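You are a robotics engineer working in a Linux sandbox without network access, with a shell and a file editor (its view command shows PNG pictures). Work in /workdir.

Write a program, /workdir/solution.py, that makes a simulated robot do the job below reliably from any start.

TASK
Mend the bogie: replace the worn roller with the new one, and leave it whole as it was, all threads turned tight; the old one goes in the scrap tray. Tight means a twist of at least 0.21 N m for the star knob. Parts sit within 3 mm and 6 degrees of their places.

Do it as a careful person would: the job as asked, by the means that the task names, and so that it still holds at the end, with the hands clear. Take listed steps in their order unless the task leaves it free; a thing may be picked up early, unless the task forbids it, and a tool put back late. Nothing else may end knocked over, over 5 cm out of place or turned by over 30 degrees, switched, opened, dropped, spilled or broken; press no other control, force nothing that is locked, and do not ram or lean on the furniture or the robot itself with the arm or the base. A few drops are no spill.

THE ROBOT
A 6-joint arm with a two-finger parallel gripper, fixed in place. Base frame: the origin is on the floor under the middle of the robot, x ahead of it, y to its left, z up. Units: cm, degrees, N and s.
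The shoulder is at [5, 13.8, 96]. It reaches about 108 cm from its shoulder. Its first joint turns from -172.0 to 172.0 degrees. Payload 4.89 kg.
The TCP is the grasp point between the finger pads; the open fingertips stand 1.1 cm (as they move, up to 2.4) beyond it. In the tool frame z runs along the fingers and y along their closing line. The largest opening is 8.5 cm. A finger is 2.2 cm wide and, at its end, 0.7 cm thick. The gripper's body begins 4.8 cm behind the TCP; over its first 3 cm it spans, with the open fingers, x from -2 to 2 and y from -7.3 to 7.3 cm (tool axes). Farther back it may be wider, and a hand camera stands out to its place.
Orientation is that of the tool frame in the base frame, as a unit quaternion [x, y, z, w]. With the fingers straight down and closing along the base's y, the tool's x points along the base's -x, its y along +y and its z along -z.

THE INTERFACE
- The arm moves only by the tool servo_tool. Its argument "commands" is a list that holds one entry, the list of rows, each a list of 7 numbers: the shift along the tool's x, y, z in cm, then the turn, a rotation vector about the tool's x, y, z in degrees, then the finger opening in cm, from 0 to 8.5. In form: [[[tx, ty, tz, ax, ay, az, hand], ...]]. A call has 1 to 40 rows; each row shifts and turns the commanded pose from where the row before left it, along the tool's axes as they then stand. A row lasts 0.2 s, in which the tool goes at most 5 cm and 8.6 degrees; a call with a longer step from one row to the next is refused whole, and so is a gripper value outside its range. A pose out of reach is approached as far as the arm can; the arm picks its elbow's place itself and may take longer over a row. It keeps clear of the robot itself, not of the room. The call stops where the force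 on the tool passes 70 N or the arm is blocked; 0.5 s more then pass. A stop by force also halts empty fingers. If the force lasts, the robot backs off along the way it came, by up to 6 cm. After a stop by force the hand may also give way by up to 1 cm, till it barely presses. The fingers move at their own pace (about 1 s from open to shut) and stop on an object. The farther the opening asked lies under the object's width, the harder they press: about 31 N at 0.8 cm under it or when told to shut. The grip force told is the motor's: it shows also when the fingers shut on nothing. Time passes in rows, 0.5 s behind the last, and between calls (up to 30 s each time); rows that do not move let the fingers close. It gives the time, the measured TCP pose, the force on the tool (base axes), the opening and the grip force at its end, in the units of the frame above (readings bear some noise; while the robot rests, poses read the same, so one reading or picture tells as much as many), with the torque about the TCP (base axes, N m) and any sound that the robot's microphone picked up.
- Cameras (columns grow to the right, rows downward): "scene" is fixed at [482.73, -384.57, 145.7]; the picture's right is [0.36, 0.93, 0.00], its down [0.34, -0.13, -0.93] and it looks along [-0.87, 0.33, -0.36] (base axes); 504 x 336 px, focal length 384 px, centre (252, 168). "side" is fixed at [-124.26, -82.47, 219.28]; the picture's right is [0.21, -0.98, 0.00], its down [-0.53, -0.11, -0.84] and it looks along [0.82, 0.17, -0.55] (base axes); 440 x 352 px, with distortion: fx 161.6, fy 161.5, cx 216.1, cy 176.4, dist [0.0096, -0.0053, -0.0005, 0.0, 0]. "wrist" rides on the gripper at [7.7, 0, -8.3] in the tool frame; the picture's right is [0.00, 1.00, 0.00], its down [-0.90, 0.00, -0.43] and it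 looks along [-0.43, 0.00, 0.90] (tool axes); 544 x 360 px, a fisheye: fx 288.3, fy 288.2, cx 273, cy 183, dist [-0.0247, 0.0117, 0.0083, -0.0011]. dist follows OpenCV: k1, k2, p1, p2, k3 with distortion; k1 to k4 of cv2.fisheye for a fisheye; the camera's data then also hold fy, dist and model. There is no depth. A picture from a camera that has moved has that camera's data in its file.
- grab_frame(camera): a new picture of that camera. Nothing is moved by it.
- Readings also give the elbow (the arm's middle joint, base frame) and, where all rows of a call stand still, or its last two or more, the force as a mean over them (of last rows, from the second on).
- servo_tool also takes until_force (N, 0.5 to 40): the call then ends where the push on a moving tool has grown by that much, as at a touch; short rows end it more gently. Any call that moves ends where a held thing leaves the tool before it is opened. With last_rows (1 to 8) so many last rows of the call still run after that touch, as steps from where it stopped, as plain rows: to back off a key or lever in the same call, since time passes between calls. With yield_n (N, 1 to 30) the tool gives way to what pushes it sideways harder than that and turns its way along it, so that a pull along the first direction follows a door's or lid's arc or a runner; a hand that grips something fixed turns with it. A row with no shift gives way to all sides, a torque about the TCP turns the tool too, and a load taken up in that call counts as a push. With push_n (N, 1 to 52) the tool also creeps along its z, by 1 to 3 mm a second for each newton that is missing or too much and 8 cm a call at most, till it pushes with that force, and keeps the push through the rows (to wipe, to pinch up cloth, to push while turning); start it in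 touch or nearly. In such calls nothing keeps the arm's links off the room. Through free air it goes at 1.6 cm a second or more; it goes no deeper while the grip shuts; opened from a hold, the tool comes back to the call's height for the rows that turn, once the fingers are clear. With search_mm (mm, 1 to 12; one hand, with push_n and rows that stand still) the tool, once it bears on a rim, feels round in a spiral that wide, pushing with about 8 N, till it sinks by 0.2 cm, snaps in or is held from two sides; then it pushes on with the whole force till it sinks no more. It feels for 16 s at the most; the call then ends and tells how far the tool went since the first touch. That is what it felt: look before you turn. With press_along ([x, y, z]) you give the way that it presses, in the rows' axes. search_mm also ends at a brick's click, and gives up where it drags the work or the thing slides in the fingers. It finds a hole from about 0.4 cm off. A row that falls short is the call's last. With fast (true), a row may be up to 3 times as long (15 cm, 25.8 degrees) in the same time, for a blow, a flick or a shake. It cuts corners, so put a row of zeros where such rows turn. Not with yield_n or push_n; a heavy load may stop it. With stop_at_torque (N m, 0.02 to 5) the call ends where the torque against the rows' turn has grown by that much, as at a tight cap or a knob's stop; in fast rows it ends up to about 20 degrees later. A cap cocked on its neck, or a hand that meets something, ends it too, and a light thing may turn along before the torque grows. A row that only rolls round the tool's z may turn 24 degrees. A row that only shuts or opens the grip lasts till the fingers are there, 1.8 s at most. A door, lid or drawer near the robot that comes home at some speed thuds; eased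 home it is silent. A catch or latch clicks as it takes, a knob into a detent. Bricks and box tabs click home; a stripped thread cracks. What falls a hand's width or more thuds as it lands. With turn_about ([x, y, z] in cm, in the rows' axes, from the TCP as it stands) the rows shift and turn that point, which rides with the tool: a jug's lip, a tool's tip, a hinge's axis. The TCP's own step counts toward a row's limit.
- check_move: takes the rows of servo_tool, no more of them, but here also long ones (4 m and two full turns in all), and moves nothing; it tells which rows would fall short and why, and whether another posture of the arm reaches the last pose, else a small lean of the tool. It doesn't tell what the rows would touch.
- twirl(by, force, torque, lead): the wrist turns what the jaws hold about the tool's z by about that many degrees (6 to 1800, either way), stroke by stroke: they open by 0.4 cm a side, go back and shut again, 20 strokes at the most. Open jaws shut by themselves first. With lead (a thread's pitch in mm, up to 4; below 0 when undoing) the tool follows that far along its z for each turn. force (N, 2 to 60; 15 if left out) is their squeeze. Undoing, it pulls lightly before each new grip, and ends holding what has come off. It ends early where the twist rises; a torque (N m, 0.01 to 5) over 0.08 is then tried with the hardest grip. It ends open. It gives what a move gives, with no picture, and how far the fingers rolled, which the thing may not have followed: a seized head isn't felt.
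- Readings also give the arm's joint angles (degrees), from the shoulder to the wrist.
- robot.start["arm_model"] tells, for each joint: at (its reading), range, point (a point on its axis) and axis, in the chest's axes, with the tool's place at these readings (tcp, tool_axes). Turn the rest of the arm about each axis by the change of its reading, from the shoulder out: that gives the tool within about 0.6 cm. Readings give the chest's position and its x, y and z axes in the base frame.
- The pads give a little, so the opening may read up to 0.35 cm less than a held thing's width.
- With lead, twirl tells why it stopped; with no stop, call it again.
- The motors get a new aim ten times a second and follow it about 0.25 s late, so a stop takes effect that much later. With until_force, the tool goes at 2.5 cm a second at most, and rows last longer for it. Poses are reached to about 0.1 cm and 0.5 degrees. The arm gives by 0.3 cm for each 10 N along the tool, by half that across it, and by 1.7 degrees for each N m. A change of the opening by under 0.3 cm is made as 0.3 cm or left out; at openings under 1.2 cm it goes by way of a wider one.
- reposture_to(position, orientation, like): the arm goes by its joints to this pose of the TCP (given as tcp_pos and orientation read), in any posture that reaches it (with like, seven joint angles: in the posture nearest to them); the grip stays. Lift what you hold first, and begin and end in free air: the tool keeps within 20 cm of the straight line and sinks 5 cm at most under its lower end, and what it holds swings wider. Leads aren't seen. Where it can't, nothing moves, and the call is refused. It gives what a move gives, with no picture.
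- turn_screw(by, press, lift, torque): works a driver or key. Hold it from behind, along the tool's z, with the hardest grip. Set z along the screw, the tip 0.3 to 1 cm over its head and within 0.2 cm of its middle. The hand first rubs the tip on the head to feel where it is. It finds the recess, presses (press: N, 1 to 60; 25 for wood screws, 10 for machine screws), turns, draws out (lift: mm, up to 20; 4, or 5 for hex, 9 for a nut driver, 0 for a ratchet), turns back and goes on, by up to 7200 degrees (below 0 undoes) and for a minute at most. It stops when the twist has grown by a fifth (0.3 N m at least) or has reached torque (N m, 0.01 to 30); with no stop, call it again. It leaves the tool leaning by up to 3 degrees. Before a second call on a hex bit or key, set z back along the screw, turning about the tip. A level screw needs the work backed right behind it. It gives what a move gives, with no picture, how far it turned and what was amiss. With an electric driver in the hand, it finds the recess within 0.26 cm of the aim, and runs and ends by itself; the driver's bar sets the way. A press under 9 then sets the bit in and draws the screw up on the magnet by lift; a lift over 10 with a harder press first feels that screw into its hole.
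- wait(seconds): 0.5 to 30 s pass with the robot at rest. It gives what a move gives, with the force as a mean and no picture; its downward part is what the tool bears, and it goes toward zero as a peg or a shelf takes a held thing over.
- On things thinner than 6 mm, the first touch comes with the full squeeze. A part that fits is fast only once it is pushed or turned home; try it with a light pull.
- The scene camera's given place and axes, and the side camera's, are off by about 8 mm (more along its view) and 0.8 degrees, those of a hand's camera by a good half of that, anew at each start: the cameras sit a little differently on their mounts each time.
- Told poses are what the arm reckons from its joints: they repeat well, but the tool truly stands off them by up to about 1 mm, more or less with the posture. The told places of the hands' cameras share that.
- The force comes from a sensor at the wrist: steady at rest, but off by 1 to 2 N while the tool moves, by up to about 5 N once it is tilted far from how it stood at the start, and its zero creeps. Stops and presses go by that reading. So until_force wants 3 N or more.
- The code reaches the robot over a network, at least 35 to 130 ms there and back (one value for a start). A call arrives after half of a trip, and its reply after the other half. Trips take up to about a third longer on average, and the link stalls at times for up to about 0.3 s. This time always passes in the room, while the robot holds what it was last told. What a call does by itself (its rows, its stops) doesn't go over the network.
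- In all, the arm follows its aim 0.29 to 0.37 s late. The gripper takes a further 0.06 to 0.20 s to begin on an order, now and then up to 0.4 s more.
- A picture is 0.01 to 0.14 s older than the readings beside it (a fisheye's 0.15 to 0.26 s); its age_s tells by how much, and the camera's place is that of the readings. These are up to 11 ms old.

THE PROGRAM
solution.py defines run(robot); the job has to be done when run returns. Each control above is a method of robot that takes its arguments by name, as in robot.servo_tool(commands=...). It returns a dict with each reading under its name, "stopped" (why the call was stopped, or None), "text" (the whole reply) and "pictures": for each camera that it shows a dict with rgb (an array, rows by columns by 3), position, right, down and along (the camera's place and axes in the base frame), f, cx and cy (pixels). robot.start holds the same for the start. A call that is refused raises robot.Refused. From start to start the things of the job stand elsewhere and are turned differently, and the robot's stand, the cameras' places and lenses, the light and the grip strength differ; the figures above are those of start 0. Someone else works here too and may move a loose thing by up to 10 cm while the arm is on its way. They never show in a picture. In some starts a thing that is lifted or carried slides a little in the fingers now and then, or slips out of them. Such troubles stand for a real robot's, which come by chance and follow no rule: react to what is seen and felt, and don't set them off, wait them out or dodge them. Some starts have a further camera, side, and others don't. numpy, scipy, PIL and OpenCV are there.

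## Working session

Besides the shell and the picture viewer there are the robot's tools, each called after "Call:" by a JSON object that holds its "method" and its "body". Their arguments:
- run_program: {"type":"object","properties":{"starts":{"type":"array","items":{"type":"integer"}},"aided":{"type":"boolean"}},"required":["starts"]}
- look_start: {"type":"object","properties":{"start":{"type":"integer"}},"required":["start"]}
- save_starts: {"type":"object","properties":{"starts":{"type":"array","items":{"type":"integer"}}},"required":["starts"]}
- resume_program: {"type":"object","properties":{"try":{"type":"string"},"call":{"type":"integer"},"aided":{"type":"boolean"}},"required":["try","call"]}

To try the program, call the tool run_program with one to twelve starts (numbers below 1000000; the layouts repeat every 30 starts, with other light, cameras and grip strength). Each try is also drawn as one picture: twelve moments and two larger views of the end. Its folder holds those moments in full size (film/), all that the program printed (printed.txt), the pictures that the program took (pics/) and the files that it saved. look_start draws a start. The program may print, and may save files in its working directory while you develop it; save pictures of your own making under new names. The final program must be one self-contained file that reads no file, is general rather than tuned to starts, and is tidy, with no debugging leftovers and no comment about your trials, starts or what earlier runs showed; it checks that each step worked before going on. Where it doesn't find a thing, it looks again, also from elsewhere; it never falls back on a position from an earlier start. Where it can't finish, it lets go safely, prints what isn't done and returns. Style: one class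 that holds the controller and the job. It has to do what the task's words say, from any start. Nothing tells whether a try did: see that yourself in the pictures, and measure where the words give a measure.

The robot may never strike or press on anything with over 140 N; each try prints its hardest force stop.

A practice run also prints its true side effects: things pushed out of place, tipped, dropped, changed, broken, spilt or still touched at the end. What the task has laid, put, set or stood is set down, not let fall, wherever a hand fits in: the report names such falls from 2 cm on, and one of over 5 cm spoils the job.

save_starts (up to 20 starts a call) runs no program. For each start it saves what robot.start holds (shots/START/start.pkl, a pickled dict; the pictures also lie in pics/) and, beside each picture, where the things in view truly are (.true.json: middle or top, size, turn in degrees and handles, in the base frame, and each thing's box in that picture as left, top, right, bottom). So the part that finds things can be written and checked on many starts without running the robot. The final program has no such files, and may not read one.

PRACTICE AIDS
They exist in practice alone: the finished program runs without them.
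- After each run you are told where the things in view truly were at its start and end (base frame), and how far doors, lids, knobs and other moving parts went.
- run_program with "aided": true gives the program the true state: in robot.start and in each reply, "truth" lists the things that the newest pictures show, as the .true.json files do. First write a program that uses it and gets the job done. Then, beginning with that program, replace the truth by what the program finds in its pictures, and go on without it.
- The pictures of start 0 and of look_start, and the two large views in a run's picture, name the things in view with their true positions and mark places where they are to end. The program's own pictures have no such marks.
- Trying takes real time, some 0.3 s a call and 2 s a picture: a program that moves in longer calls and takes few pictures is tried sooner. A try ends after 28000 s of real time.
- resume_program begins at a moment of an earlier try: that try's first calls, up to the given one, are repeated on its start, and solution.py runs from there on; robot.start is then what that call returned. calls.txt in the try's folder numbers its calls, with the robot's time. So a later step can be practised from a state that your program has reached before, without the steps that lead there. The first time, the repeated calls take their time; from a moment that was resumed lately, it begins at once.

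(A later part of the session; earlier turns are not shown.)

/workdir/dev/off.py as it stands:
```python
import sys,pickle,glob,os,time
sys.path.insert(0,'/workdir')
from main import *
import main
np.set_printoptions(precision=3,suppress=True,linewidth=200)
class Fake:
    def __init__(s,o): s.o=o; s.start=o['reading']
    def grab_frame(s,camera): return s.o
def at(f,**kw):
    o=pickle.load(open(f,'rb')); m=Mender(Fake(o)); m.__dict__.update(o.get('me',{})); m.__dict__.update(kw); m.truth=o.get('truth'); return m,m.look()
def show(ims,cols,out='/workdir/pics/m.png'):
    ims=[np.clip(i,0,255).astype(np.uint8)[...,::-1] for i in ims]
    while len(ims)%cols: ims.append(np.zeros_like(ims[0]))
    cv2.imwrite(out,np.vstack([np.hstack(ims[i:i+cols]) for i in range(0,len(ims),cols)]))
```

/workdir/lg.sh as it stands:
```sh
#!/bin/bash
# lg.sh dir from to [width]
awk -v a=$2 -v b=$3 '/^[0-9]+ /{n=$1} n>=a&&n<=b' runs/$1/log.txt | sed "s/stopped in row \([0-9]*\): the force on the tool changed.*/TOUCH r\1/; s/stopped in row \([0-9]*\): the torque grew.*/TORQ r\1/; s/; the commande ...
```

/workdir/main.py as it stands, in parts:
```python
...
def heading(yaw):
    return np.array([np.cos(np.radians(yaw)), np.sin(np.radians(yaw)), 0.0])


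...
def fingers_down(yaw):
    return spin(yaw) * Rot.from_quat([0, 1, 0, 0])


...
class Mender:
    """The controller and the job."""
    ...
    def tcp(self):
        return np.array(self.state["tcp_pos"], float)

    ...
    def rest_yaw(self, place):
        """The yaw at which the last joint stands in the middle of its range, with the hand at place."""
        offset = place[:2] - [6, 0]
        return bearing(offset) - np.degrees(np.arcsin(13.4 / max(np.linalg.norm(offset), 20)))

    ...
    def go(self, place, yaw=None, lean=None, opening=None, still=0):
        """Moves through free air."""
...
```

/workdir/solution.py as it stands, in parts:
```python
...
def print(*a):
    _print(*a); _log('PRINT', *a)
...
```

Call:
{"method": "run_program", "body": {"starts": [67,68,69,70,71,73,74,75,76,77,78,79], "aided": true}}

```text
start 67: the program ran to its end; ended at 414 s after 236 calls; force stops 0; side effects: none; picture: runs/015_start67/film.png
truly, at the start (base frame, cm): bogie base middle [40.8, 55.4, 78.1], turned -49.0 degrees; roller middle [37.7, 58.8, 77.8], turned -49.0 degrees; roller middle [19.7, 63.3, 75.5], turned 128.0 degrees; bridge plate middle [40.8, 55.4, 80.9], turned -49.0 degrees; star knob middle [37.7, 58.8, 82.1], turned -49.0 degrees; star knob middle [43.8, 51.9, 82.1], turned -49.0 degrees; worn roller middle [43.8, 51.9, 77.8], turned -49.0 degrees; scrap tray middle [60.0, 62.2, 75.6], turned 3.0 degrees
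truly, at the end (base frame, cm): bogie base middle [40.8, 55.4, 78.1], turned -49.0 degrees; bronze spacer middle [37.8, 58.9, 79.8], turned -49.0 degrees; roller middle [37.8, 58.8, 77.8], turned -49.0 degrees; bronze spacer middle [43.8, 51.9, 79.8], turned -56.0 degrees; roller middle [43.8, 51.9, 77.8], turned -146.0 degrees; bridge plate middle [35.6, 51.4, 74.4], turned -42.0 degrees; star knob middle [30.7, 45.4, 74.8], turned 67.0 degrees; star knob middle [24.7, 52.4, 74.8], turned 56.0 degrees; worn roller middle [60.0, 62.2, 75.9], turned -76.0 degrees; scrap top [60.0, 62.2, 74.4], turned 3.0 degrees; scrap tray middle [60.0, 62.2, 75.6], turned 3.0 degrees; leaflet middle [26.0, 91.3, 87.3], turned -9.0 degrees
plate: it slipped out of the fingers
plate: the fingers did not close on it
plate: the fingers met something on the way down
plate: the fingers met something on the way down
plate: the fingers met something on the way down
plate: the fingers met something on the way down
plate: the fingers met something on the way down
plate: the fingers met something on the way down
plate: the fingers met something on the way down
plate: the fingers met something on the way down
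Not done: fit the plate; screw on the second knob; screw on the first knob.
sim 414.1 real 708

start 68: the program ran to its end; ended at 113 s after 61 calls; force stops 0; side effects: none; picture: runs/015_start68/film.png
truly, at the start (base frame, cm): bogie base middle [3.7, 72.3, 78.1], turned -39.0 degrees; bronze spacer middle [0.2, 75.2, 75.7], turned -39.0 degrees; roller middle [0.2, 75.2, 77.8], turned -39.0 degrees; roller middle [46.5, 59.2, 75.5], turned 173.0 degrees; bridge plate middle [3.7, 72.3, 80.9], turned -39.0 degrees; star knob middle [0.2, 75.2, 82.1], turned -39.0 degrees; star knob middle [7.3, 69.3, 82.1], turned -39.0 degrees; worn roller middle [7.3, 69.3, 77.8], turned -39.0 degrees; scrap top [60.0, 72.2, 74.4], turned 3.0 degrees
truly, at the end (base frame, cm): bogie base middle [3.7, 72.3, 78.1], turned -39.0 degrees; roller middle [0.2, 75.2, 77.8], turned -39.0 degrees; roller middle [46.5, 59.2, 75.5], turned 173.0 degrees; bridge plate middle [3.7, 72.3, 80.9], turned -39.0 degrees; star knob middle [0.2, 75.2, 82.1], turned -39.0 degrees; star knob middle [7.3, 69.3, 82.1], turned -39.0 degrees; worn roller middle [7.3, 69.3, 77.8], turned -39.0 degrees; scrap top [60.0, 72.2, 74.4], turned 3.0 degrees
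Looking round: the hand did not get where it was sent (None)
Looking round: the hand did not get where it was sent (None)
Looking round: the hand did not get where it was sent (None)
Stopped: the hand did not get where it was sent (None)
Not done: take off the first knob; take off the second knob; take off the plate; take off the spacer; scrap the worn roller; fit the new roller; fit the spacer; fit the plate; screw on the second knob; screw on the first knob.
sim 113.0 real 218

start 69: the program ran to its end; ended at 542 s after 263 calls; force stops 0; side effects: none; picture: runs/015_start69/film.png
truly, at the start (base frame, cm): bogie base middle [34.8, 62.0, 78.1], turned 5.0 degrees; roller middle [30.2, 61.7, 77.8], turned 5.0 degrees; roller middle [2.3, 68.6, 75.5], turned 35.0 degrees; bridge plate middle [34.8, 62.0, 80.9], turned 5.0 degrees; star knob middle [30.2, 61.7, 82.1], turned 5.0 degrees; star knob middle [39.4, 62.4, 82.1], turned 5.0 degrees; worn roller middle [39.4, 62.4, 77.8], turned 5.0 degrees; scrap top [60.0, 67.2, 74.4], turned 3.0 degrees
truly, at the end (base frame, cm): bogie base middle [34.8, 62.0, 78.1], turned 5.0 degrees; roller middle [30.3, 61.7, 77.8], turned 5.0 degrees; roller middle [39.4, 62.4, 77.8], turned 168.0 degrees; bridge plate middle [34.8, 62.1, 80.9], turned 5.0 degrees; star knob middle [30.3, 61.7, 82.1], turned -65.0 degrees; star knob middle [39.4, 62.4, 82.1], turned -57.0 degrees; worn roller middle [60.0, 67.0, 75.9], turned -90.0 degrees; scrap top [60.0, 67.2, 74.4], turned 3.0 degrees; leaflet middle [28.2, 96.7, 87.3], turned 10.0 degrees; scrap tray middle [60.0, 67.2, 75.6], turned 3.0 degrees
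second knob: the fingers did not close on it
second knob: turned with 0.38 N m
first knob: turned with 0.31 N m
The bogie is mended.
sim 542.0 real 1063

start 70: the program ran to its end; ended at 544 s after 271 calls; force stops 0; side effects: none; picture: runs/015_start70/film.png
truly, at the start (base frame, cm): bogie base middle [48.0, 60.3, 78.1], turned -58.0 degrees; roller middle [45.6, 64.2, 77.8], turned -58.0 degrees; roller middle [15.1, 65.7, 75.5], turned -178.0 degrees; bridge plate middle [48.0, 60.3, 80.9], turned -58.0 degrees; star knob middle [50.4, 56.4, 82.1], turned -58.0 degrees; worn roller middle [50.4, 56.4, 77.8], turned -58.0 degrees; scrap top [70.0, 62.2, 74.4], turned 3.0 degrees
truly, at the end (base frame, cm): bogie base middle [48.0, 60.3, 78.1], turned -59.0 degrees; roller middle [45.6, 64.2, 77.8], turned -59.0 degrees; roller middle [50.4, 56.3, 77.8], turned -105.0 degrees; bridge plate middle [48.1, 60.3, 80.9], turned -59.0 degrees; star knob middle [45.6, 64.2, 82.1], turned -120.0 degrees; star knob middle [50.4, 56.4, 82.1], turned 127.0 degrees; worn roller middle [69.7, 62.0, 75.9], turned -90.0 degrees; scrap top [70.0, 62.2, 74.4], turned 3.0 degrees; leaflet middle [48.2, 92.6, 87.3], turned -12.0 degrees; scrap tray middle [70.0, 62.2, 75.6], turned 3.0 degrees
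new roller: it has shifted in the fingers
second knob: turned with 0.33 N m
first knob: turned with 0.39 N m
The bogie is mended.
sim 544.0 real 1025

start 71: the program ran to its end; ended at 555 s after 267 calls; force stops 0; side effects: none; picture: runs/015_start71/film.png
truly, at the start (base frame, cm): bogie base middle [48.6, 57.3, 78.1], turned -77.0 degrees; roller middle [47.6, 61.8, 77.8], turned -77.0 degrees; roller middle [29.4, 64.1, 75.5], turned 74.0 degrees; bridge plate middle [48.6, 57.3, 80.9], turned -77.0 degrees; star knob middle [47.6, 61.8, 82.1], turned -77.0 degrees; star knob middle [49.6, 52.8, 82.1], turned -77.0 degrees; worn roller middle [49.6, 52.8, 77.8], turned -77.0 degrees; scrap top [70.0, 57.2, 74.4], turned 3.0 degrees; scrap tray middle [70.0, 57.2, 75.6], turned 3.0 degrees
truly, at the end (base frame, cm): bogie base middle [48.7, 57.4, 78.1], turned -77.0 degrees; roller middle [47.7, 61.9, 77.8], turned -77.0 degrees; roller middle [49.7, 52.9, 77.8], turned 136.0 degrees; bridge plate middle [48.8, 57.4, 80.9], turned -77.0 degrees; star knob middle [47.7, 61.9, 82.1], turned -138.0 degrees; star knob middle [49.7, 52.9, 82.1], turned 105.0 degrees; worn roller middle [70.4, 57.5, 75.9], turned -90.0 degrees; scrap top [70.0, 57.2, 74.4], turned 3.0 degrees; leaflet middle [42.8, 85.9, 87.3], turned -10.0 degrees; scrap tray middle [70.0, 57.2, 75.6], turned 3.0 degrees
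new roller: the fingers did not close on it
second knob: turned with 0.33 N m
first knob: turned with 0.33 N m
The bogie is mended.
sim 554.8 real 1087

start 73: the program ran to its end; ended at 570 s after 263 calls; force stops 0; side effects: none; picture: runs/015_start73/film.png
truly, at the start (base frame, cm): bogie base middle [27.5, 73.1, 78.1], turned -11.0 degrees; roller middle [23.0, 74.0, 77.8], turned -11.0 degrees; roller middle [1.1, 58.4, 75.5], turned -6.0 degrees; bridge plate middle [27.5, 73.1, 80.9], turned -11.0 degrees; star knob middle [23.0, 74.0, 82.1], turned -11.0 degrees; star knob middle [32.0, 72.3, 82.1], turned -11.0 degrees; worn roller middle [32.0, 72.3, 77.8], turned -11.0 degrees
truly, at the end (base frame, cm): bogie base middle [27.2, 73.1, 78.1], turned -12.0 degrees; roller middle [22.7, 74.0, 77.8], turned -12.0 degrees; roller middle [31.7, 72.1, 77.8], turned 111.0 degrees; bridge plate middle [27.2, 73.0, 80.9], turned -12.0 degrees; star knob middle [22.7, 74.0, 82.1], turned -82.0 degrees; star knob middle [31.7, 72.1, 82.1], turned -52.0 degrees; worn roller middle [55.6, 67.3, 75.9], turned -90.0 degrees; scrap top [55.0, 67.2, 74.4], turned 3.0 degrees; leaflet middle [20.3, 95.7, 87.3], turned 12.0 degrees; scrap tray middle [55.0, 67.2, 75.6], turned 3.0 degrees
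spacer: it slipped out of the fingers
second knob: turned with 0.37 N m
first knob: turned with 0.35 N m
The bogie is mended.
sim 570.0 real 1084

start 74: the program ran to its end; ended at 528 s after 251 calls; force stops 0; side effects: none; picture: runs/015_start74/film.png
truly, at the start (base frame, cm): bogie base middle [37.3, 48.4, 78.1], turned 16.0 degrees; roller middle [32.9, 47.2, 77.8], turned 16.0 degrees; roller middle [43.8, 72.5, 75.5], turned -47.0 degrees; bridge plate middle [37.3, 48.4, 80.9], turned 16.0 degrees; star knob middle [32.9, 47.2, 82.1], turned 16.0 degrees; star knob middle [41.8, 49.6, 82.1], turned 16.0 degrees; worn roller middle [41.8, 49.6, 77.8], turned 16.0 degrees; scrap top [70.0, 57.2, 74.4], turned 3.0 degrees
truly, at the end (base frame, cm): bogie base middle [37.3, 48.4, 78.1], turned 15.0 degrees; roller middle [32.9, 47.2, 77.8], turned 15.0 degrees; roller middle [41.8, 49.6, 77.8], turned 105.0 degrees; bridge plate middle [37.3, 48.4, 80.9], turned 15.0 degrees; star knob middle [32.9, 47.2, 82.1], turned -46.0 degrees; star knob middle [41.7, 49.6, 82.1], turned -77.0 degrees; worn roller middle [69.7, 56.9, 75.9], turned -90.0 degrees; scrap top [70.0, 57.2, 74.4], turned 3.0 degrees
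second knob: turned with 0.35 N m
first knob: turned with 0.35 N m
The bogie is mended.
sim 527.9 real 1010

start 75: the program ran to its end; ended at 115 s after 61 calls; force stops 0; side effects: none; picture: runs/015_start75/film.png
truly, at the start (base frame, cm): bogie base middle [37.8, 70.2, 78.1], turned 60.0 degrees; roller middle [35.5, 66.2, 77.8], turned 60.0 degrees; roller middle [15.6, 52.9, 75.5], turned 41.0 degrees; bridge plate middle [37.8, 70.2, 80.9], turned 60.0 degrees; worn roller middle [40.1, 74.2, 77.8], turned 60.0 degrees; scrap top [70.0, 72.2, 74.4], turned 3.0 degrees
truly, at the end (base frame, cm): bogie base middle [37.8, 70.2, 78.1], turned 60.0 degrees; roller middle [35.5, 66.2, 77.8], turned 60.0 degrees; roller middle [15.6, 52.9, 75.5], turned 41.0 degrees; bridge plate middle [37.8, 70.2, 80.9], turned 60.0 degrees; star knob middle [35.5, 66.2, 82.1], turned 60.0 degrees; star knob middle [40.1, 74.2, 82.1], turned 60.0 degrees; worn roller middle [40.1, 74.2, 77.8], turned 60.0 degrees; scrap top [70.0, 72.2, 74.4], turned 3.0 degrees
Looking round: the hand did not get where it was sent (None)
Looking round: the hand did not get where it was sent (None)
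Looking round: the hand did not get where it was sent (None)
Not done: take off the first knob; take off the second knob; take off the plate; take off the spacer; scrap the worn roller; fit the new roller; fit the spacer; fit the plate; screw on the second knob; screw on the first knob.
sim 115.4 real 222

start 76: the program ran to its end; ended at 568 s after 258 calls; force stops 0; side effects: none; picture: runs/015_start76/film.png
truly, at the start (base frame, cm): bogie base middle [48.8, 69.2, 78.1], turned 28.0 degrees; bronze spacer middle [44.8, 67.1, 79.8], turned 28.0 degrees; roller middle [44.8, 67.1, 77.8], turned 28.0 degrees; bronze spacer middle [52.9, 71.4, 79.8], turned 28.0 degrees; roller middle [39.4, 55.8, 75.5], turned 60.0 degrees; bridge plate middle [48.8, 69.2, 80.9], turned 28.0 degrees; star knob middle [44.8, 67.1, 82.1], turned 28.0 degrees; star knob middle [52.9, 71.4, 82.1], turned 28.0 degrees; worn roller middle [52.9, 71.4, 77.8], turned 28.0 degrees; scrap top [70.0, 62.2, 74.4], turned 3.0 degrees
truly, at the end (base frame, cm): bogie base middle [48.9, 69.2, 78.1], turned 28.0 degrees; roller middle [44.8, 67.1, 77.8], turned 28.0 degrees; roller middle [53.0, 71.4, 77.8], turned -130.0 degrees; bridge plate middle [48.9, 69.2, 80.9], turned 28.0 degrees; star knob middle [44.9, 67.1, 82.1], turned -43.0 degrees; star knob middle [53.0, 71.4, 82.1], turned -65.0 degrees; worn roller middle [68.8, 61.0, 75.9], turned -90.0 degrees; scrap top [70.0, 62.2, 74.4], turned 3.0 degrees; leaflet middle [47.1, 96.4, 87.3], turned 1.0 degrees; scrap tray middle [70.0, 62.2, 75.6], turned 3.0 degrees
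second knob: the fingers did not close on it
second knob: turned with 0.32 N m
first knob: turned with 0.33 N m
The bogie is mended.
sim 568.4 real 1017

start 77: the program ran to its end; ended at 564 s after 277 calls; force stops 0; side effects: none; picture: runs/015_start77/film.png
truly, at the start (base frame, cm): bogie base middle [27.8, 64.8, 78.1], turned -46.0 degrees; roller middle [24.6, 68.1, 77.8], turned -46.0 degrees; roller middle [5.1, 68.9, 75.5], turned -28.0 degrees; bridge plate middle [27.8, 64.8, 80.9], turned -46.0 degrees; star knob middle [24.6, 68.1, 82.1], turned -46.0 degrees; star knob middle [31.0, 61.5, 82.1], turned -46.0 degrees; worn roller middle [31.0, 61.5, 77.8], turned -46.0 degrees; scrap top [55.0, 67.2, 74.4], turned 3.0 degrees; scrap tray middle [55.0, 67.2, 75.6], turned 3.0 degrees
truly, at the end (base frame, cm): bogie base middle [27.9, 64.9, 78.1], turned -46.0 degrees; roller middle [24.6, 68.1, 77.8], turned -46.0 degrees; roller middle [31.0, 61.6, 77.8], turned 57.0 degrees; bridge plate middle [27.8, 64.9, 80.9], turned 134.0 degrees; star knob middle [24.6, 68.2, 82.1], turned -112.0 degrees; star knob middle [31.1, 61.6, 82.1], turned 106.0 degrees; worn roller middle [54.6, 66.7, 75.9], turned -90.0 degrees; scrap top [55.0, 67.2, 74.4], turned 3.0 degrees; leaflet middle [13.5, 94.2, 87.3], turned 6.0 degrees; scrap tray middle [55.0, 67.2, 75.6], turned 3.0 degrees
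plate: it slipped out of the fingers
plate: the fingers did not close on it
second knob: turned with 0.31 N m
first knob: turned with 0.38 N m
The bogie is mended.
sim 563.6 real 1042

start 78: the program ran to its end; ended at 592 s after 283 calls; force stops 0; side effects: none; picture: runs/015_start78/film.png
truly, at the start (base frame, cm): bogie base middle [26.2, 44.4, 78.1], turned -22.0 degrees; roller middle [22.0, 46.1, 77.8], turned -22.0 degrees; roller middle [7.8, 60.3, 75.5], turned 44.0 degrees; bridge plate middle [26.2, 44.4, 80.9], turned -22.0 degrees; star knob middle [22.0, 46.1, 82.1], turned -22.0 degrees; star knob middle [30.5, 42.7, 82.1], turned -22.0 degrees; worn roller middle [30.5, 42.7, 77.8], turned -22.0 degrees; oil can middle [-20.0, 89.7, 83.3], turned 15.0 degrees
truly, at the end (base frame, cm): bogie base middle [26.3, 44.0, 78.1], turned -22.0 degrees; roller middle [22.0, 45.7, 77.8], turned -22.0 degrees; roller middle [30.5, 42.3, 77.8], turned 153.0 degrees; bridge plate middle [26.3, 44.0, 80.9], turned -22.0 degrees; star knob middle [22.0, 45.7, 82.1], turned -111.0 degrees; star knob middle [30.5, 42.3, 82.1], turned -65.0 degrees; worn roller middle [59.9, 57.6, 75.9], turned -81.0 degrees; leaflet middle [34.3, 84.1, 87.3], turned -15.0 degrees
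first knob: it slipped out of the fingers
second knob: it slipped out of the fingers
plate: the fingers met something on the way down
second knob: turned with 0.37 N m
first knob: turned with 0.36 N m
The bogie is mended.
sim 591.8 real 1111

start 79: the program ran to its end; ended at 546 s after 247 calls; force stops 0; side effects: none; picture: runs/015_start79/film.png
truly, at the start (base frame, cm): bogie base middle [49.2, 48.1, 78.1], turned 7.0 degrees; roller middle [44.6, 47.5, 77.8], turned 7.0 degrees; roller middle [9.2, 68.0, 75.5], turned -114.0 degrees; bridge plate middle [49.2, 48.1, 80.9], turned 7.0 degrees; star knob middle [44.6, 47.5, 82.1], turned 7.0 degrees; star knob middle [53.8, 48.6, 82.1], turned 7.0 degrees; worn roller middle [53.8, 48.6, 77.8], turned 7.0 degrees; scrap top [70.0, 57.2, 74.4], turned 3.0 degrees
truly, at the end (base frame, cm): bogie base middle [49.1, 47.9, 78.1], turned 7.0 degrees; roller middle [44.6, 47.3, 77.8], turned 7.0 degrees; roller middle [53.7, 48.4, 77.8], turned 37.0 degrees; bridge plate middle [49.2, 47.9, 80.9], turned 7.0 degrees; star knob middle [44.6, 47.3, 82.1], turned -73.0 degrees; star knob middle [53.7, 48.4, 82.1], turned -80.0 degrees; worn roller middle [70.0, 57.3, 75.9], turned -90.0 degrees; scrap tray middle [70.0, 57.2, 75.6], turned 3.0 degrees; leaflet middle [52.0, 82.1, 87.3], turned 2.0 degrees
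second knob: turned with 0.32 N m
first knob: turned with 0.31 N m
The bogie is mended.
sim 545.6 real 1056
```

```bash
cd /workdir && ./lg.sh 015_start68 8 22 170; echo; ./lg.sh 015_start75 8 22 170
```

```text
8 t 13.6 go<travel<survey<prepare  p [-17.55,65.66,110.02] tilt [-0.1,-0.1] j6 -6.3 F [0.8,-0.1,0.1] Tz -0.01 gap 8.5 gf 0.1  
9 PIC v004 look<survey<prepare
      truth 
      spot base 0.87 [3.694,71.674,74.0] 140
      spot tray 0.55 [-13.106,104.474,74.0] 0
      spot new roller 0.52 [-3.506,74.474,74.0] 0
10 t 18.0 go<travel<survey<prepare  p [11.83,66.93,110.06] tilt [0.2,0.1] j6 -6.3 F [0.0,0.3,-0.3] Tz 0.01 gap 8.5 gf 0.1  
11 PIC v005 look<survey<prepare
      truth bogie base [3.7,72.3,78.1] y-39 t0; roller [0.2,75.2,77.8] y-39 t0; bridge plate [3.7,72.3,80.9] y-39 t0; star knob [0.2,75.2,82.1] y-39 t0; star knob [7.3,69
      spot base 0.90 [3.492,71.585,74.0] 140
      spot tray 0.83 [57.892,71.185,74.0] 0
      spot new roller 0.65 [45.492,58.785,74.0] 0
12 t 21.8 go<travel<survey<prepare  p [39.07,55.75,109.9] tilt [0.0,0.0] j6 -7.7 F [0.1,0.3,0.2] Tz 0.01 gap 8.5 gf 0.1  
13 PIC v006 look<survey<prepare
      truth roller [46.5,59.2,75.5] y173 t0
      spot base 0.89 [3.086,71.532,74.0] 140
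      spot tray 0.80 [59.086,71.532,74.0] 0
      spot new roller 0.71 [45.886,58.332,74.0] 0
14 t 25.8 go<travel<survey<prepare  p [58.83,34.06,109.92] tilt [-0.3,0.1] j6 -9.5 F [0.4,0.0,0.1] Tz 0.0 gap 8.5 gf 0.1  
15 PIC v007 look<survey<prepare
      truth 
      spot base 0.47 [105.282,67.6,74.0] 0
      spot tray 0.76 [58.882,72.0,74.0] 0
      spot new roller 0.63 [45.682,58.4,74.0] 0
16 t 30.2 go<travel<survey<prepare  p [41.45,7.34,109.93] tilt [0.2,0.1] j6 -20.4 F [0.4,0.4,-0.2] Tz 0.0 gap 8.5 gf 0.2  
17 PIC v008 look<survey<prepare
      truth 
      spot base 0.39 [44.38,55.377,74.0] 70
      spot tray 0.00 [53.18,9.377,0.0] 0.0
      spot new roller 0.00 [53.18,9.377,0.0] 0.0
18 t 34.2 go<travel<survey<prepare  p [32.18,26.99,110.0] tilt [0.0,0.0] j6 -15.0 F [0.4,-0.3,0.0] Tz -0.01 gap 8.5 gf 0.1  
19 PIC v009 look<survey<prepare
      truth 
      spot base 0.78 [2.966,72.311,74.0] 140
      spot tray 0.79 [58.566,71.111,74.0] 0
      spot new roller 0.61 [45.366,58.311,74.0] 0
20 t 37.4 go<travel<survey<prepare  p [25.47,31.62,109.96] tilt [0.3,-0.3] j6 -13.6 F [0.0,-0.6,-0.1] Tz -0.01 gap 8.5 gf 0.0  
PRINT Looking round: the hand did not get where it was sent (None)
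21 t 38.3 go<survey<prepare  p [25.49,31.61,109.98] tilt [-0.4,0.5] j6 -14.3 F [0.5,0.0,-0.2] Tz 0.0 gap 8.5 gf 0.1  
22 t 40.2 go<travel<survey<prepare  p [42.61,33.3,109.98] tilt [0.1,-0.2] j6 -11.3 F [-0.2,-0.2,0.2] Tz -0.01 gap 8.5 gf 0.0  

8 t 16.7 go<travel<survey<prepare  p [-17.77,65.57,110.07] tilt [0.0,-0.3] j6 -6.3 F [0.8,0.5,-0.1] Tz -0.01 gap 8.5 gf 0.1  
9 PIC v004 look<survey<prepare
      truth 
      spot base 0.57 [21.694,98.074,74.0] 90
      spot tray 0.52 [-3.906,105.274,74.0] 90
      spot new roller 0.26 [15.294,54.874,74.0] 0
10 t 21.3 go<travel<survey<prepare  p [11.88,66.97,109.93] tilt [-0.2,0.0] j6 -6.4 F [-0.1,0.5,0.0] Tz 0.0 gap 8.5 gf 0.1  
11 PIC v005 look<survey<prepare
      truth roller [15.6,52.9,75.5] y41 t0
      spot base 0.86 [39.092,69.585,74.0] 60
      spot tray 0.46 [59.092,70.385,74.0] 0
      spot new roller 0.91 [15.892,52.385,74.0] 0
12 t 25.4 go<travel<survey<prepare  p [38.99,55.73,109.97] tilt [-0.2,-0.1] j6 -7.7 F [-0.1,0.2,0.0] Tz -0.01 gap 8.5 gf 0.1  
13 PIC v006 look<survey<prepare
      truth bogie base [37.8,70.2,78.1] y60 t0; roller [35.5,66.2,77.8] y60 t0; bridge plate [37.8,70.2,80.9] y60 t0; star knob [35.5,66.2,82.1] y60 t0
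      spot base 0.89 [38.286,69.932,74.0] 60
      spot tray 0.66 [70.286,70.732,74.0] 0
      spot new roller 0.78 [16.286,52.332,74.0] 0
14 t 29.4 go<travel<survey<prepare  p [58.86,34.03,110.02] tilt [0.5,0.3] j6 -9.8 F [0.0,0.3,-0.1] Tz 0.0 gap 8.5 gf 0.0  
15 PIC v007 look<survey<prepare
      truth 
      spot base 0.79 [38.082,69.2,74.0] 60
      spot tray 0.57 [69.682,71.2,74.0] 0
      spot new roller 0.47 [32.482,63.2,74.0] 0
16 t 33.7 go<travel<survey<prepare  p [41.28,7.41,110.03] tilt [-0.3,-0.0] j6 -19.3 F [0.2,1.0,-0.1] Tz 0.0 gap 8.5 gf 0.1  
17 PIC v008 look<survey<prepare
      truth 
      spot base 0.52 [32.38,64.577,74.0] 150
      spot tray 0.02 [70.78,62.177,74.0] 150
      spot new roller 0.81 [15.98,51.777,74.0] 0
18 t 37.4 go<travel<survey<prepare  p [32.05,26.92,110.08] tilt [-0.0,0.1] j6 -15.5 F [0.4,0.1,0.3] Tz 0.0 gap 8.5 gf 0.1  
19 PIC v009 look<survey<prepare
      truth 
      spot base 0.53 [54.566,82.711,74.0] 50
      spot tray 0.62 [69.766,71.111,74.0] 0
      spot new roller 0.92 [15.766,52.311,74.0] 0
20 t 40.1 go<travel<survey<prepare  p [25.65,31.43,109.96] tilt [0.4,-0.2] j6 -13.9 F [0.6,-0.7,0.2] Tz 0.01 gap 8.5 gf 0.0  
PRINT Looking round: the hand did not get where it was sent (None)
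21 t 41.0 go<survey<prepare  p [25.65,31.52,110.01] tilt [-0.4,-0.0] j6 -14.2 F [1.0,0.0,0.2] Tz -0.01 gap 8.5 gf 0.0  
22 t 42.9 go<travel<survey<prepare  p [42.58,33.22,110.02] tilt [-0.2,0.2] j6 -11.5 F [0.9,0.4,-0.2] Tz 0.01 gap 8.5 gf 0.1  
```

```bash
cd /workdir && cat > ev.sh <<'EOF'
#!/bin/bash
# ev.sh dir pattern before after [width]: log round the first PRINT that matches
n=$(awk -v p="$2" '/^[0-9]+ /{n=$1} /^PRINT/ && index($0,p){print n; exit}' runs/$1/log.txt)
./lg.sh $1 $((n-$3)) $((n+$4)) ${5:-200}
EOF
chmod +x ev.sh; ./ev.sh 015_start67 slipped 4 22 260
```

```text
171 t 325.7 feel<reach_for<pick_up {uf: 5} p [17.85,48.43,76.49] tilt [0.3,0.1] j6 -70.2 F [-0.4,0.0,0.5] Tz 0.02 gap 5.28 gf 0.0  
172 t 327.2 grip<close_on<pick_up  p [17.85,48.42,76.49] tilt [0.2,0.1] j6 -70.2 F [-0.6,-0.7,0.8] Tz 0.05 gap 3.6 gf 37.1  
173 PIC v034 look<note_hold<close_on<pick_up
      truth bridge plate [17.8,48.4,74.4] y-49 t0; star knob [30.7,45.4,74.8] y67 t0; star knob [24.7,52.4,74.8] y56 t0
      fit note_hold at [17.856,48.38,74.107] moved [-0.034,0.021,0.0] turn [0.0,0.0,-0.35] share 0.71
      hold [0.032,0.028,2.383] seen [-0.055,0.03,1.723]
174 t 328.8 go<rise<pick_up  p [17.82,48.42,89.06] tilt [-0.2,-0.2] j6 -70.4 F [-0.1,-0.4,-2.7] Tz -0.01 gap 3.6 gf 37.2  
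175 t 330.5 go<travel<hover<line_up  p [40.94,55.33,89.26] tilt [-0.2,-0.1] j6 -85.2 F [-0.2,-0.4,0.6] Tz 0.0 gap 2.48 gf 0.0 stopped in row 7: the held thing left the tool
PRINT plate: it slipped out of the fingers
176 t 331.8 grip<let_go  p [40.91,55.32,89.25] tilt [-0.1,0.0] j6 -85.2 F [-0.3,-0.3,0.4] Tz 0.0 gap 3.96 gf 0.1  
177 t 333.6 go<hover<lift_off  p [40.82,55.33,87.09] tilt [-0.1,0.0] j6 -85.1 F [-0.2,0.0,0.8] Tz 0.03 gap 5.28 gf 0.0  
178 PIC v035 look<hover<lift_off
      truth bogie base [40.8,55.4,78.1] y-49 t0; bronze spacer [37.8,58.9,79.8] y-49 t0; roller [37.8,58.8,77.8] y-49 t0; bronze spacer [43.8,51.9,79.8] y-56 t0; roller [43.8,51.9,77.8] y-146 t0; bridge plate [35.6,51.4,74.4] y-42 t0
      fit track_base at [40.867,55.328,74.107] moved [0.025,0.005,0.0] turn [0.0,0.0,0.03] share 1.00
179 t 334.6 go<reach_for<lift_off  p [40.94,55.35,84.06] tilt [-0.2,-0.1] j6 -84.7 F [0.0,-0.2,0.6] Tz 0.02 gap 5.28 gf 0.1  
180 t 336.1 feel<reach_for<lift_off {uf: 5} p [40.86,55.35,83.01] tilt [-0.1,0.0] j6 -84.6 F [-0.1,-0.5,0.9] Tz 0.01 gap 5.28 gf 0.1  
181 t 337.7 grip<close_on<lift_off  p [40.86,55.34,83.0] tilt [-0.1,0.0] j6 -84.6 F [-0.1,-0.5,0.8] Tz 0.01 gap 2.48 gf 0.1  
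PRINT plate: the fingers did not close on it
182 t 339.0 grip<let_go  p [40.86,55.34,83.0] tilt [-0.1,0.0] j6 -84.6 F [-0.3,-0.3,0.8] Tz 0.01 gap 3.96 gf 0.1  
183 t 340.1 go<rise<let_go  p [40.85,55.32,89.12] tilt [-0.1,0.0] j6 -84.6 F [-0.1,-0.1,-0.1] Tz 0.01 gap 3.96 gf 0.0  
184 t 342.1 go<travel<seen_below<locate  p [40.85,55.33,89.13] tilt [0.4,0.1] j6 -85.0 F [-0.2,-0.1,0.1] Tz 0.01 gap 5.28 gf 0.0  
185 PIC v036 look<seen_below<locate<pick_up
      truth bogie base [40.8,55.4,78.1] y-49 t0; bronze spacer [37.8,58.9,79.8] y-49 t0; roller [37.8,58.8,77.8] y-49 t0; bronze spacer [43.8,51.9,79.8] y-56 t0; roller [43.8,51.9,77.8] y-146 t0; bridge plate [35.6,51.4,74.4] y-42 t0; star knob [30.7,45.4,74.8
      spot plate 0.87 [35.683,51.286,74.107] 140
      fit sight at [35.588,51.408,74.107] moved [0.151,-0.032,0.0] turn [0.0,0.0,-1.41] share 0.72
186 t 345.4 go<travel<locate<pick_up  p [35.61,51.4,98.09] tilt [-0.0,-0.1] j6 -84.0 F [-0.3,0.0,-0.1] Tz 0.0 gap 8.51 gf 0.1  
187 PIC v037 look<locate<pick_up
      truth bogie base [40.8,55.4,78.1] y-49 t0; bronze spacer [37.8,58.9,79.8] y-49 t0; roller [37.8,58.8,77.8] y-49 t0; bronze spacer [43.8,51.9,79.8] y-56 t0; roller [43.8,51.9,77.8] y-146 t0; bridge plate [35.6,51.4,74.4] y-42 t0; star knob [30.7,45.4,74.8
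      spot plate 0.91 [35.588,51.408,74.107] 140
      fit sight at [35.71,51.358,74.107] moved [-0.126,-0.04,0.0] turn [0.0,0.0,-1.6] share 0.94
188 t 348.8 go<travel<seen_below<locate  p [35.78,51.26,89.15] tilt [-0.2,0.1] j6 -91.9 F [-0.1,-0.3,0.4] Tz 0.02 gap 5.31 gf 0.0  
189 PIC v038 look<seen_below<locate<pick_up
      truth bogie base [40.8,55.4,78.1] y-49 t0; bronze spacer [37.8,58.9,79.8] y-49 t0; roller [37.8,58.8,77.8] y-49 t0; bronze spacer [43.8,51.9,79.8] y-56 t0; roller [43.8,51.9,77.8] y-146 t0; bridge plate [35.6,51.4,74.4] y-42 t0; star knob [30.7,45.4,74.8
      spot plate 0.91 [35.71,51.358,74.107] 140
      fit sight at [35.654,51.413,74.107] moved [0.079,-0.007,0.0] turn [0.0,0.0,-1.66] share 0.94
190 t 350.9 go<reach_for<pick_up  p [35.61,51.44,77.53] tilt [0.2,-0.2] j6 -90.9 F [-0.2,0.0,0.7] Tz 0.01 gap 5.31 gf 0.0  
191 t 352.4 feel<reach_for<pick_up {uf: 5} p [35.71,51.45,77.29] tilt [0.3,0.0] j6 -91.0 F [-0.9,-1.0,2.1] Tz 0.01 gap 5.31 gf 0.1 TOUCH r4
PRINT plate: the fingers met something on the way down
192 t 353.7 grip<let_go  p [35.71,51.45,77.29] tilt [0.2,-0.1] j6 -91.0 F [-0.4,0.0,0.5] Tz 0.01 gap 6.83 gf 0.0  
193 t 355.0 go<rise<let_go  p [35.7,51.42,89.09] tilt [0.1,-0.1] j6 -91.1 F [-0.6,-0.2,0.2] Tz 0.01 gap 6.83 gf 0.0  
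194 t 356.9 go<travel<seen_below<locate  p [35.64,51.42,89.12] tilt [-0.1,-0.2] j6 -91.5 F [-0.3,0.1,0.0] Tz 0.0 gap 5.31 gf 0.1  
195 PIC v039 look<seen_below<locate<pick_up
      truth bogie base [40.8,55.4,78.1] y-49 t0; bronze spacer [37.8,58.9,79.8] y-49 t0; roller [37.8,58.8,77.8] y-49 t0; bronze spacer [43.8,51.9,79.8] y-56 t0; roller [43.8,51.9,77.8] y-146 t0; bridge plate [35.6,51.4,74.4] y-42 t0; star knob [30.7,45.4,74.8
      spot plate 0.91 [35.654,51.413,74.107] 140
      fit sight at [35.65,51.4,74.107] moved [-0.005,0.012,0.0] turn [0.0,0.0,-1.65] share 0.94
196 t 359.0 go<reach_for<pick_up  p [35.6,51.52,77.54] tilt [-0.1,0.1] j6 -91.6 F [-0.1,-0.1,0.9] Tz 0.01 gap 5.31 gf 0.1  
197 t 360.5 feel<reach_for<pick_up {uf: 5} p [35.69,51.41,77.28] tilt [0.0,0.4] j6 -91.7 F [-0.9,-0.6,2.5] Tz 0.01 gap 5.31 gf 0.0 TOUCH r4
PRINT plate: the fingers met something on the way down
```

```bash
cd /workdir && ./ev.sh 015_start77 slipped 2 12 300 | grep -v "fit \|spot"; echo; ./ev.sh 015_start73 slipped 2 5 400| grep -v "fit \|spot"; echo;  ./ev.sh 015_start78 "first knob: it slipped" 2 5 400| grep -v "fit \|spot"; echo; ./ev.sh 015_start78 "second knob: it slipped" 2 5 400| grep -v "fit \|spot"
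```

```text
98 t 209.8 go<set_down<park  p [28.92,42.88,89.12] tilt [0.2,0.2] j6 -88.4 F [0.3,0.1,-3.6] Tz 0.01 gap 3.59 gf 40.5  
99 t 210.9 go<set_down<park  p [28.88,42.91,81.56] tilt [-0.3,-0.2] j6 -88.3 F [0.0,-0.5,-3.1] Tz 0.01 gap 3.59 gf 40.7  
100 t 212.3 feel<set_down<park {uf: 5} p [28.88,42.92,79.36] tilt [-0.4,-0.3] j6 -88.3 F [0.3,0.4,0.3] Tz 0.02 gap 2.55 gf 0.1 stopped in row 5: the held thing left the tool
PRINT plate: it slipped out of the fingers
101 t 213.6 grip<let_go  p [28.87,42.91,79.35] tilt [-0.4,-0.3] j6 -88.3 F [0.2,0.2,0.5] Tz 0.03 gap 4.03 gf 0.0  
102 t 214.7 go<rise<let_go  p [28.88,42.9,89.11] tilt [0.0,0.1] j6 -88.3 F [-0.2,0.3,-0.3] Tz -0.02 gap 4.03 gf 0.0  
103 t 218.0 go<travel<seen_below<locate  p [28.86,42.98,89.09] tilt [0.1,-0.0] j6 92.1 F [0.0,0.2,0.0] Tz -0.01 gap 5.36 gf 0.0  
104 PIC v018 look<seen_below<locate<pick_up
      truth bridge plate [28.8,43.0,74.4] y-45 t0; star knob [17.8,53.8,74.8] y57 t0
105 t 220.2 go<reach_for<pick_up  p [28.83,43.05,77.58] tilt [-0.2,0.1] j6 90.9 F [-0.5,0.0,0.2] Tz 0.02 gap 5.36 gf 0.0  
106 t 221.7 feel<reach_for<pick_up {uf: 5} p [28.84,43.01,76.5] tilt [-0.2,0.2] j6 90.9 F [-0.3,0.3,0.2] Tz 0.01 gap 5.36 gf 0.0  
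107 t 223.2 grip<close_on<pick_up  p [28.84,43.01,76.5] tilt [-0.0,0.3] j6 90.9 F [-0.3,1.0,0.8] Tz 0.06 gap 3.59 gf 40.3  
108 PIC v019 look<note_hold<close_on<pick_up
      truth bridge plate [28.8,43.0,74.4] y-45 t0; star knob [17.8,53.8,74.8] y57 t0
      hold [-0.011,-0.0,2.383] seen [-0.039,-0.008,1.719]
109 t 224.7 go<rise<pick_up  p [28.87,43.01,89.13] tilt [-0.2,-0.4] j6 91.0 F [0.0,0.0,-3.5] Tz 0.0 gap 3.59 gf 41.2  
110 t 226.1 go<travel<over_free_place<park  p [26.78,45.06,89.12] tilt [-0.2,0.2] j6 94.4 F [0.1,0.0,-2.3] Tz 0.0 gap 3.59 gf 40.4  
111 PIC v020 look<over_free_place<park
      truth bridge plate [26.7,45.0,87.0] y-45 t0
112 t 227.1 go<set_down<park  p [28.89,42.87,89.13] tilt [0.1,-0.0] j6 90.9 F [-0.1,0.2,-3.4] Tz 0.01 gap 3.59 gf 40.6  

162 t 327.9 grip<close_on<pick_up  p [34.59,58.14,76.62] tilt [0.0,0.1] j6 -120.1 F [0.7,-0.2,0.3] Tz -0.02 gap 2.32 gf 37.7  
163 PIC v032 look<note_hold<close_on<pick_up
      truth bronze spacer [32.0,72.3,75.7] y-11 t0; bronze spacer [34.5,58.2,74.6] y-23 t0; roller [32.1,72.3,77.8] y113 t0; bridge plate [28.5,51.1,74.4] y-11 t0; star knob [26.5,59.2,74.8] y93 t0
      hold [-0.056,0.019,2.533] seen [-0.158,0.023,1.574]
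164 t 329.5 go<rise<pick_up  p [34.63,58.14,89.04] tilt [0.1,0.2] j6 -120.1 F [0.2,-0.3,0.3] Tz -0.04 gap 1.37 gf 0.0 stopped in row 3: the held thing left the tool
PRINT spacer: it slipped out of the fingers
165 t 330.9 grip<let_go  p [34.62,58.17,89.05] tilt [0.0,0.1] j6 -120.1 F [0.5,-0.5,-0.3] Tz -0.05 gap 2.85 gf 0.1  
166 t 332.9 go<travel<seen_below<locate  p [34.57,58.06,89.07] tilt [0.0,0.1] j6 -120.1 F [0.3,-0.2,-0.2] Tz -0.03 gap 4.14 gf 0.0  
167 PIC v033 look<seen_below<locate<pick_up
      truth bronze spacer [35.5,66.2,74.5] y5 t180; roller [32.1,72.3,77.8] y113 t0; bridge plate [28.5,51.1,74.4] y-11 t0; star knob [26.5,59.2,74.8] y93 t0
168 t 336.0 go<travel<locate<pick_up  p [35.58,66.14,98.1] tilt [0.0,0.1] j6 -116.7 F [0.3,-0.5,-0.5] Tz -0.03 gap 8.51 gf 0.0  
169 PIC v034 look<locate<pick_up
      truth bogie base [27.5,73.1,78.1] y-11 t0; bronze spacer [23.0,74.0,79.8] y-11 t0; roller [23.0,74.0,77.8] y-11 t0; bronze spacer [35.5,66.2,74.5] y5 t180; roller [32.1,72.3,77.8] y113 t0; star knob [26.5,59.2,74.8] y93 t0

47 t 111.3 go<travel<over_free_place<park  p [34.21,57.03,88.94] tilt [-0.2,0.0] j6 -123.4 F [-0.2,0.0,-0.1] Tz -0.01 gap 3.17 gf 31.6  
48 PIC v011 look<over_free_place<park
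      truth star knob [34.1,57.0,87.1] y71 t0
49 t 112.4 go<set_down<park  p [31.23,57.35,88.94] tilt [0.2,-0.0] j6 -120.6 F [0.7,-0.1,-0.2] Tz 0.01 gap 2.9 gf 1.1  
PRINT first knob: it slipped out of the fingers
50 t 113.7 grip<let_go  p [31.21,57.35,88.93] tilt [0.2,-0.0] j6 -120.6 F [0.5,0.0,0.0] Tz 0.0 gap 4.39 gf 0.0  
51 t 115.5 go<travel<seen_below<locate  p [31.19,57.25,88.95] tilt [0.1,-0.0] j6 -120.1 F [0.8,-0.1,0.7] Tz 0.0 gap 5.02 gf 0.2  
52 PIC v012 look<seen_below<locate<pick_up
      truth bogie base [26.3,44.3,78.1] y-21 t0; bronze spacer [22.0,45.9,79.8] y-21 t0; roller [22.0,45.9,77.8] y-21 t0; bronze spacer [30.6,42.6,79.8] y-21 t0; bridge plate [26.3,44.3,80.9] y-21 t0; star knob [31.1,57.4,74.8] y70 t0; star knob [30.6,42.6,82.1] y-21 t0; worn roller [30.6,42.6,77.8] y-21 t0
53 t 117.0 go<reach_for<pick_up  p [31.11,57.3,78.28] tilt [-0.3,0.1] j6 -119.7 F [-0.2,0.4,-0.1] Tz 0.01 gap 5.02 gf 0.1  
54 t 118.9 feel<reach_for<pick_up {uf: 5} p [31.2,57.31,76.55] tilt [-0.3,0.1] j6 -119.8 F [-0.1,0.4,0.3] Tz 0.01 gap 5.02 gf 0.1  

88 PIC v016 look<note_hold<unscrew
      truth bogie base [26.3,44.2,78.1] y-22 t0; roller [22.0,45.9,77.8] y-22 t0; bridge plate [26.3,44.2,80.9] y-22 t0; star knob [31.2,57.2,74.8] y69 t0; star knob [30.6,42.5,83.4] y132 t0; worn roller [30.6,42.5,77.8] y-22 t0
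      hold [0.15,0.037,2.63] seen [-0.154,0.047,1.42]
89 t 202.7 go<rise<unscrew  p [30.56,42.49,88.9] tilt [0.2,0.1] j6 -164.7 F [0.1,-0.3,-0.3] Tz -0.01 gap 3.17 gf 26.5  
90 t 204.8 go<travel<over_free_place<park  p [26.24,59.41,88.99] tilt [-0.2,0.1] j6 -105.4 F [-0.1,0.1,-0.1] Tz -0.01 gap 2.28 gf 0.1 stopped in row 6: the held thing left the tool
PRINT second knob: it slipped out of the fingers
91 t 206.1 grip<let_go  p [26.24,59.42,89.0] tilt [-0.2,0.1] j6 -105.4 F [0.0,-0.1,-0.1] Tz -0.01 gap 3.8 gf 0.1  
92 t 208.1 go<travel<seen_below<locate  p [26.31,59.27,89.02] tilt [-0.3,0.1] j6 -109.8 F [-0.1,-0.3,-0.4] Tz -0.01 gap 5.02 gf 0.0  
93 PIC v017 look<seen_below<locate<pick_up
      truth bogie base [26.3,44.2,78.1] y-22 t0; bronze spacer [22.0,45.9,79.8] y-22 t0; roller [22.0,45.9,77.8] y-22 t0; bridge plate [26.3,44.2,80.9] y-22 t0; star knob [31.2,57.2,74.8] y69 t0; star knob [18.4,62.9,74.8] y89 t0
94 t 210.8 go<travel<locate<pick_up  p [18.44,62.83,97.82] tilt [0.4,0.1] j6 -101.6 F [0.1,0.1,-0.3] Tz -0.02 gap 8.48 gf 0.0  
95 PIC v018 look<locate<pick_up
      truth roller [7.8,60.3,75.5] y44 t0; star knob [31.2,57.2,74.8] y69 t0; star knob [18.4,62.9,74.8] y89 t0
```

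```bash
cd /workdir && cat > dev/vw.py <<'EOF'
# vw.py cols scale run/vNNN ...: balanced views, turned upright
import sys; sys.path.insert(0,'/workdir/dev')
from off import *
k=float(sys.argv[2])
show([np.rot90(cv2.resize(at('/workdir/runs/'+f+'.pkl')[1]['rgb'],None,fx=k,fy=k),2) for f in sys.argv[3:]],int(sys.argv[1]))
EOF
python3 dev/vw.py 2 1.4 015_start67/v035 015_start67/v038 015_start68/v006 015_start75/v006
```

```text
(no output)
```

View /workdir/pics/m.png

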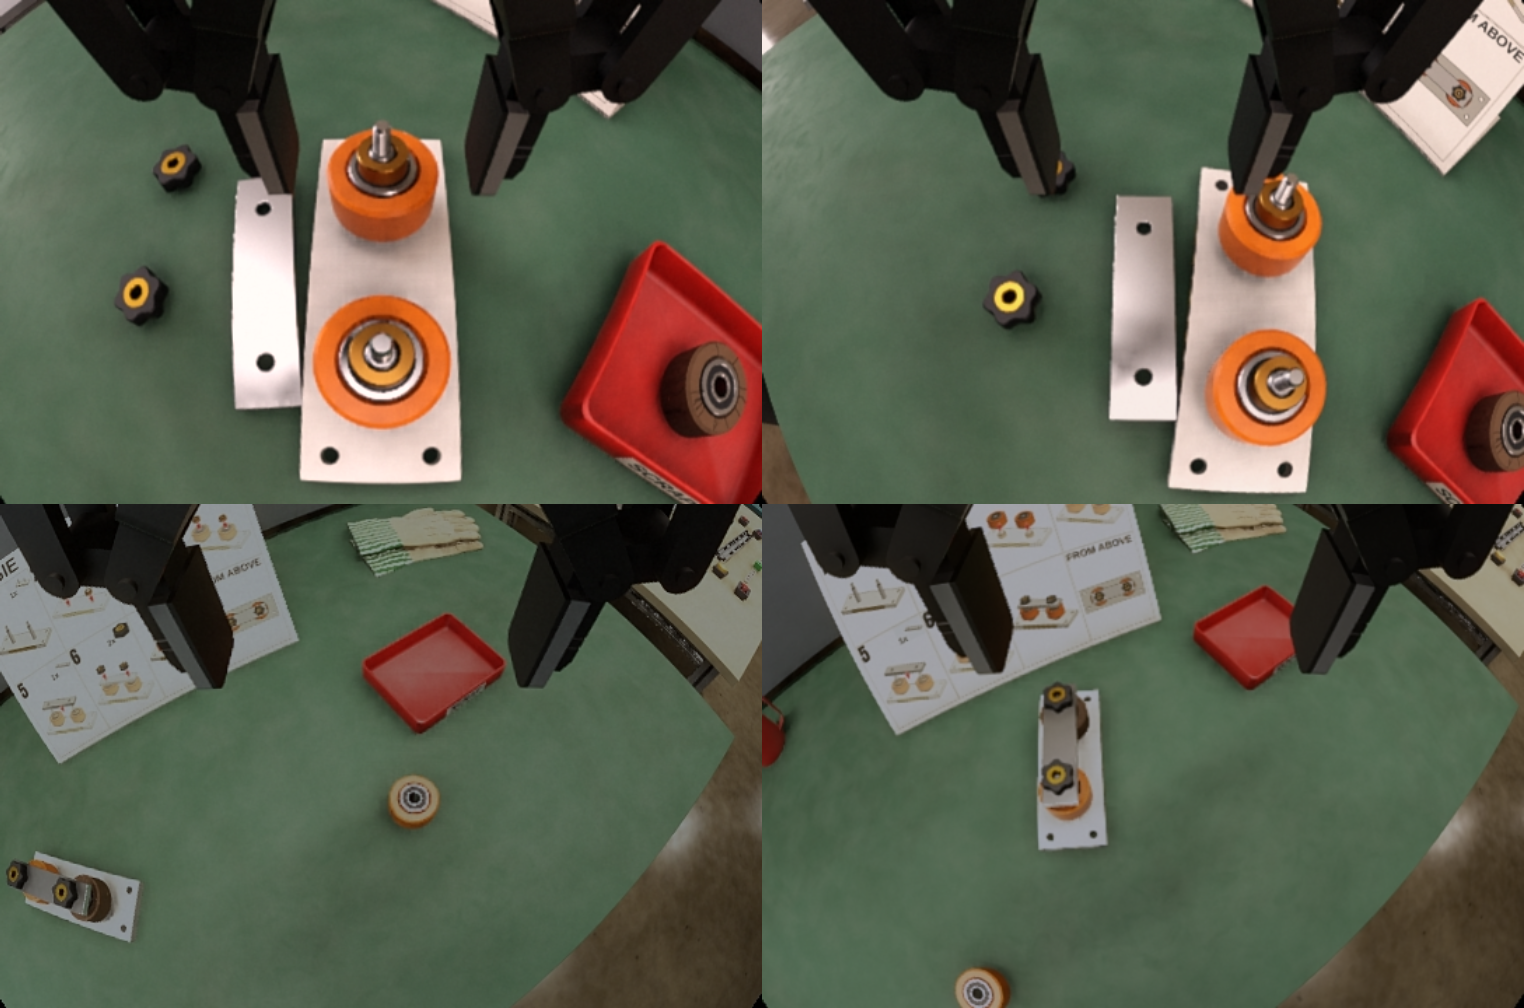

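```bash
cd /workdir && cat > dev/exp_reach.py <<'EOF'

def run(robot):
    m = Mender(robot)
    for z in (78.5, 89, 98, 110):
        out = []
        for b in (0, 20, 40, 55, 70, 85, 100, 120):
            p = 58 * heading(b) + [0, 0, 0]
            m.go(np.array([*m.tcp[:2], 110]))
            m.go(np.array([*p[:2], 110]), m.rest_yaw(p))
            res = []
            for turn in (0, 150):
                r0 = fingers_down(m.yaw + turn)
                rows = [[0, 0, 0, 0, 0, -turn, 8.5], [*r0.inv().apply([0, 0, z - 110.0]), 0, 0, 0, 8.5]] + [[*r0.inv().apply(-2 * heading(b)), 0, 0, 0, 8.5]] * 20
                o = robot.check_move(commands=[[list(map(float, r)) for r in rows]])
                res.append(o['text'][:110].replace('\n', ' '))
            print(z, b, res, file=open('reach.txt', 'a'))
EOF
cat main.py dev/exp_reach.py > solution.py; python3 - <<'EOF'
import cv2,glob
fs=sorted(glob.glob('/workdir/runs/015_start75/film/*'))
print(fs)
EOF
```

```text
['/workdir/runs/015_start75/film/00_0s.png', '/workdir/runs/015_start75/film/01_7s.png', '/workdir/runs/015_start75/film/02_25s.png', '/workdir/runs/015_start75/film/03_34s.png', '/workdir/runs/015_start75/film/04_47s.png', '/workdir/runs/015_start75/film/05_54s.png', '/workdir/runs/015_start75/film/06_69s.png', '/workdir/runs/015_start75/film/07_76s.png', '/workdir/runs/015_start75/film/08_91s.png', '/workdir/runs/015_start75/film/09_99s.png', '/workdir/runs/015_start75/film/10_114s.png', '/workdir/runs/015_start75/film/11_115s.png']
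```

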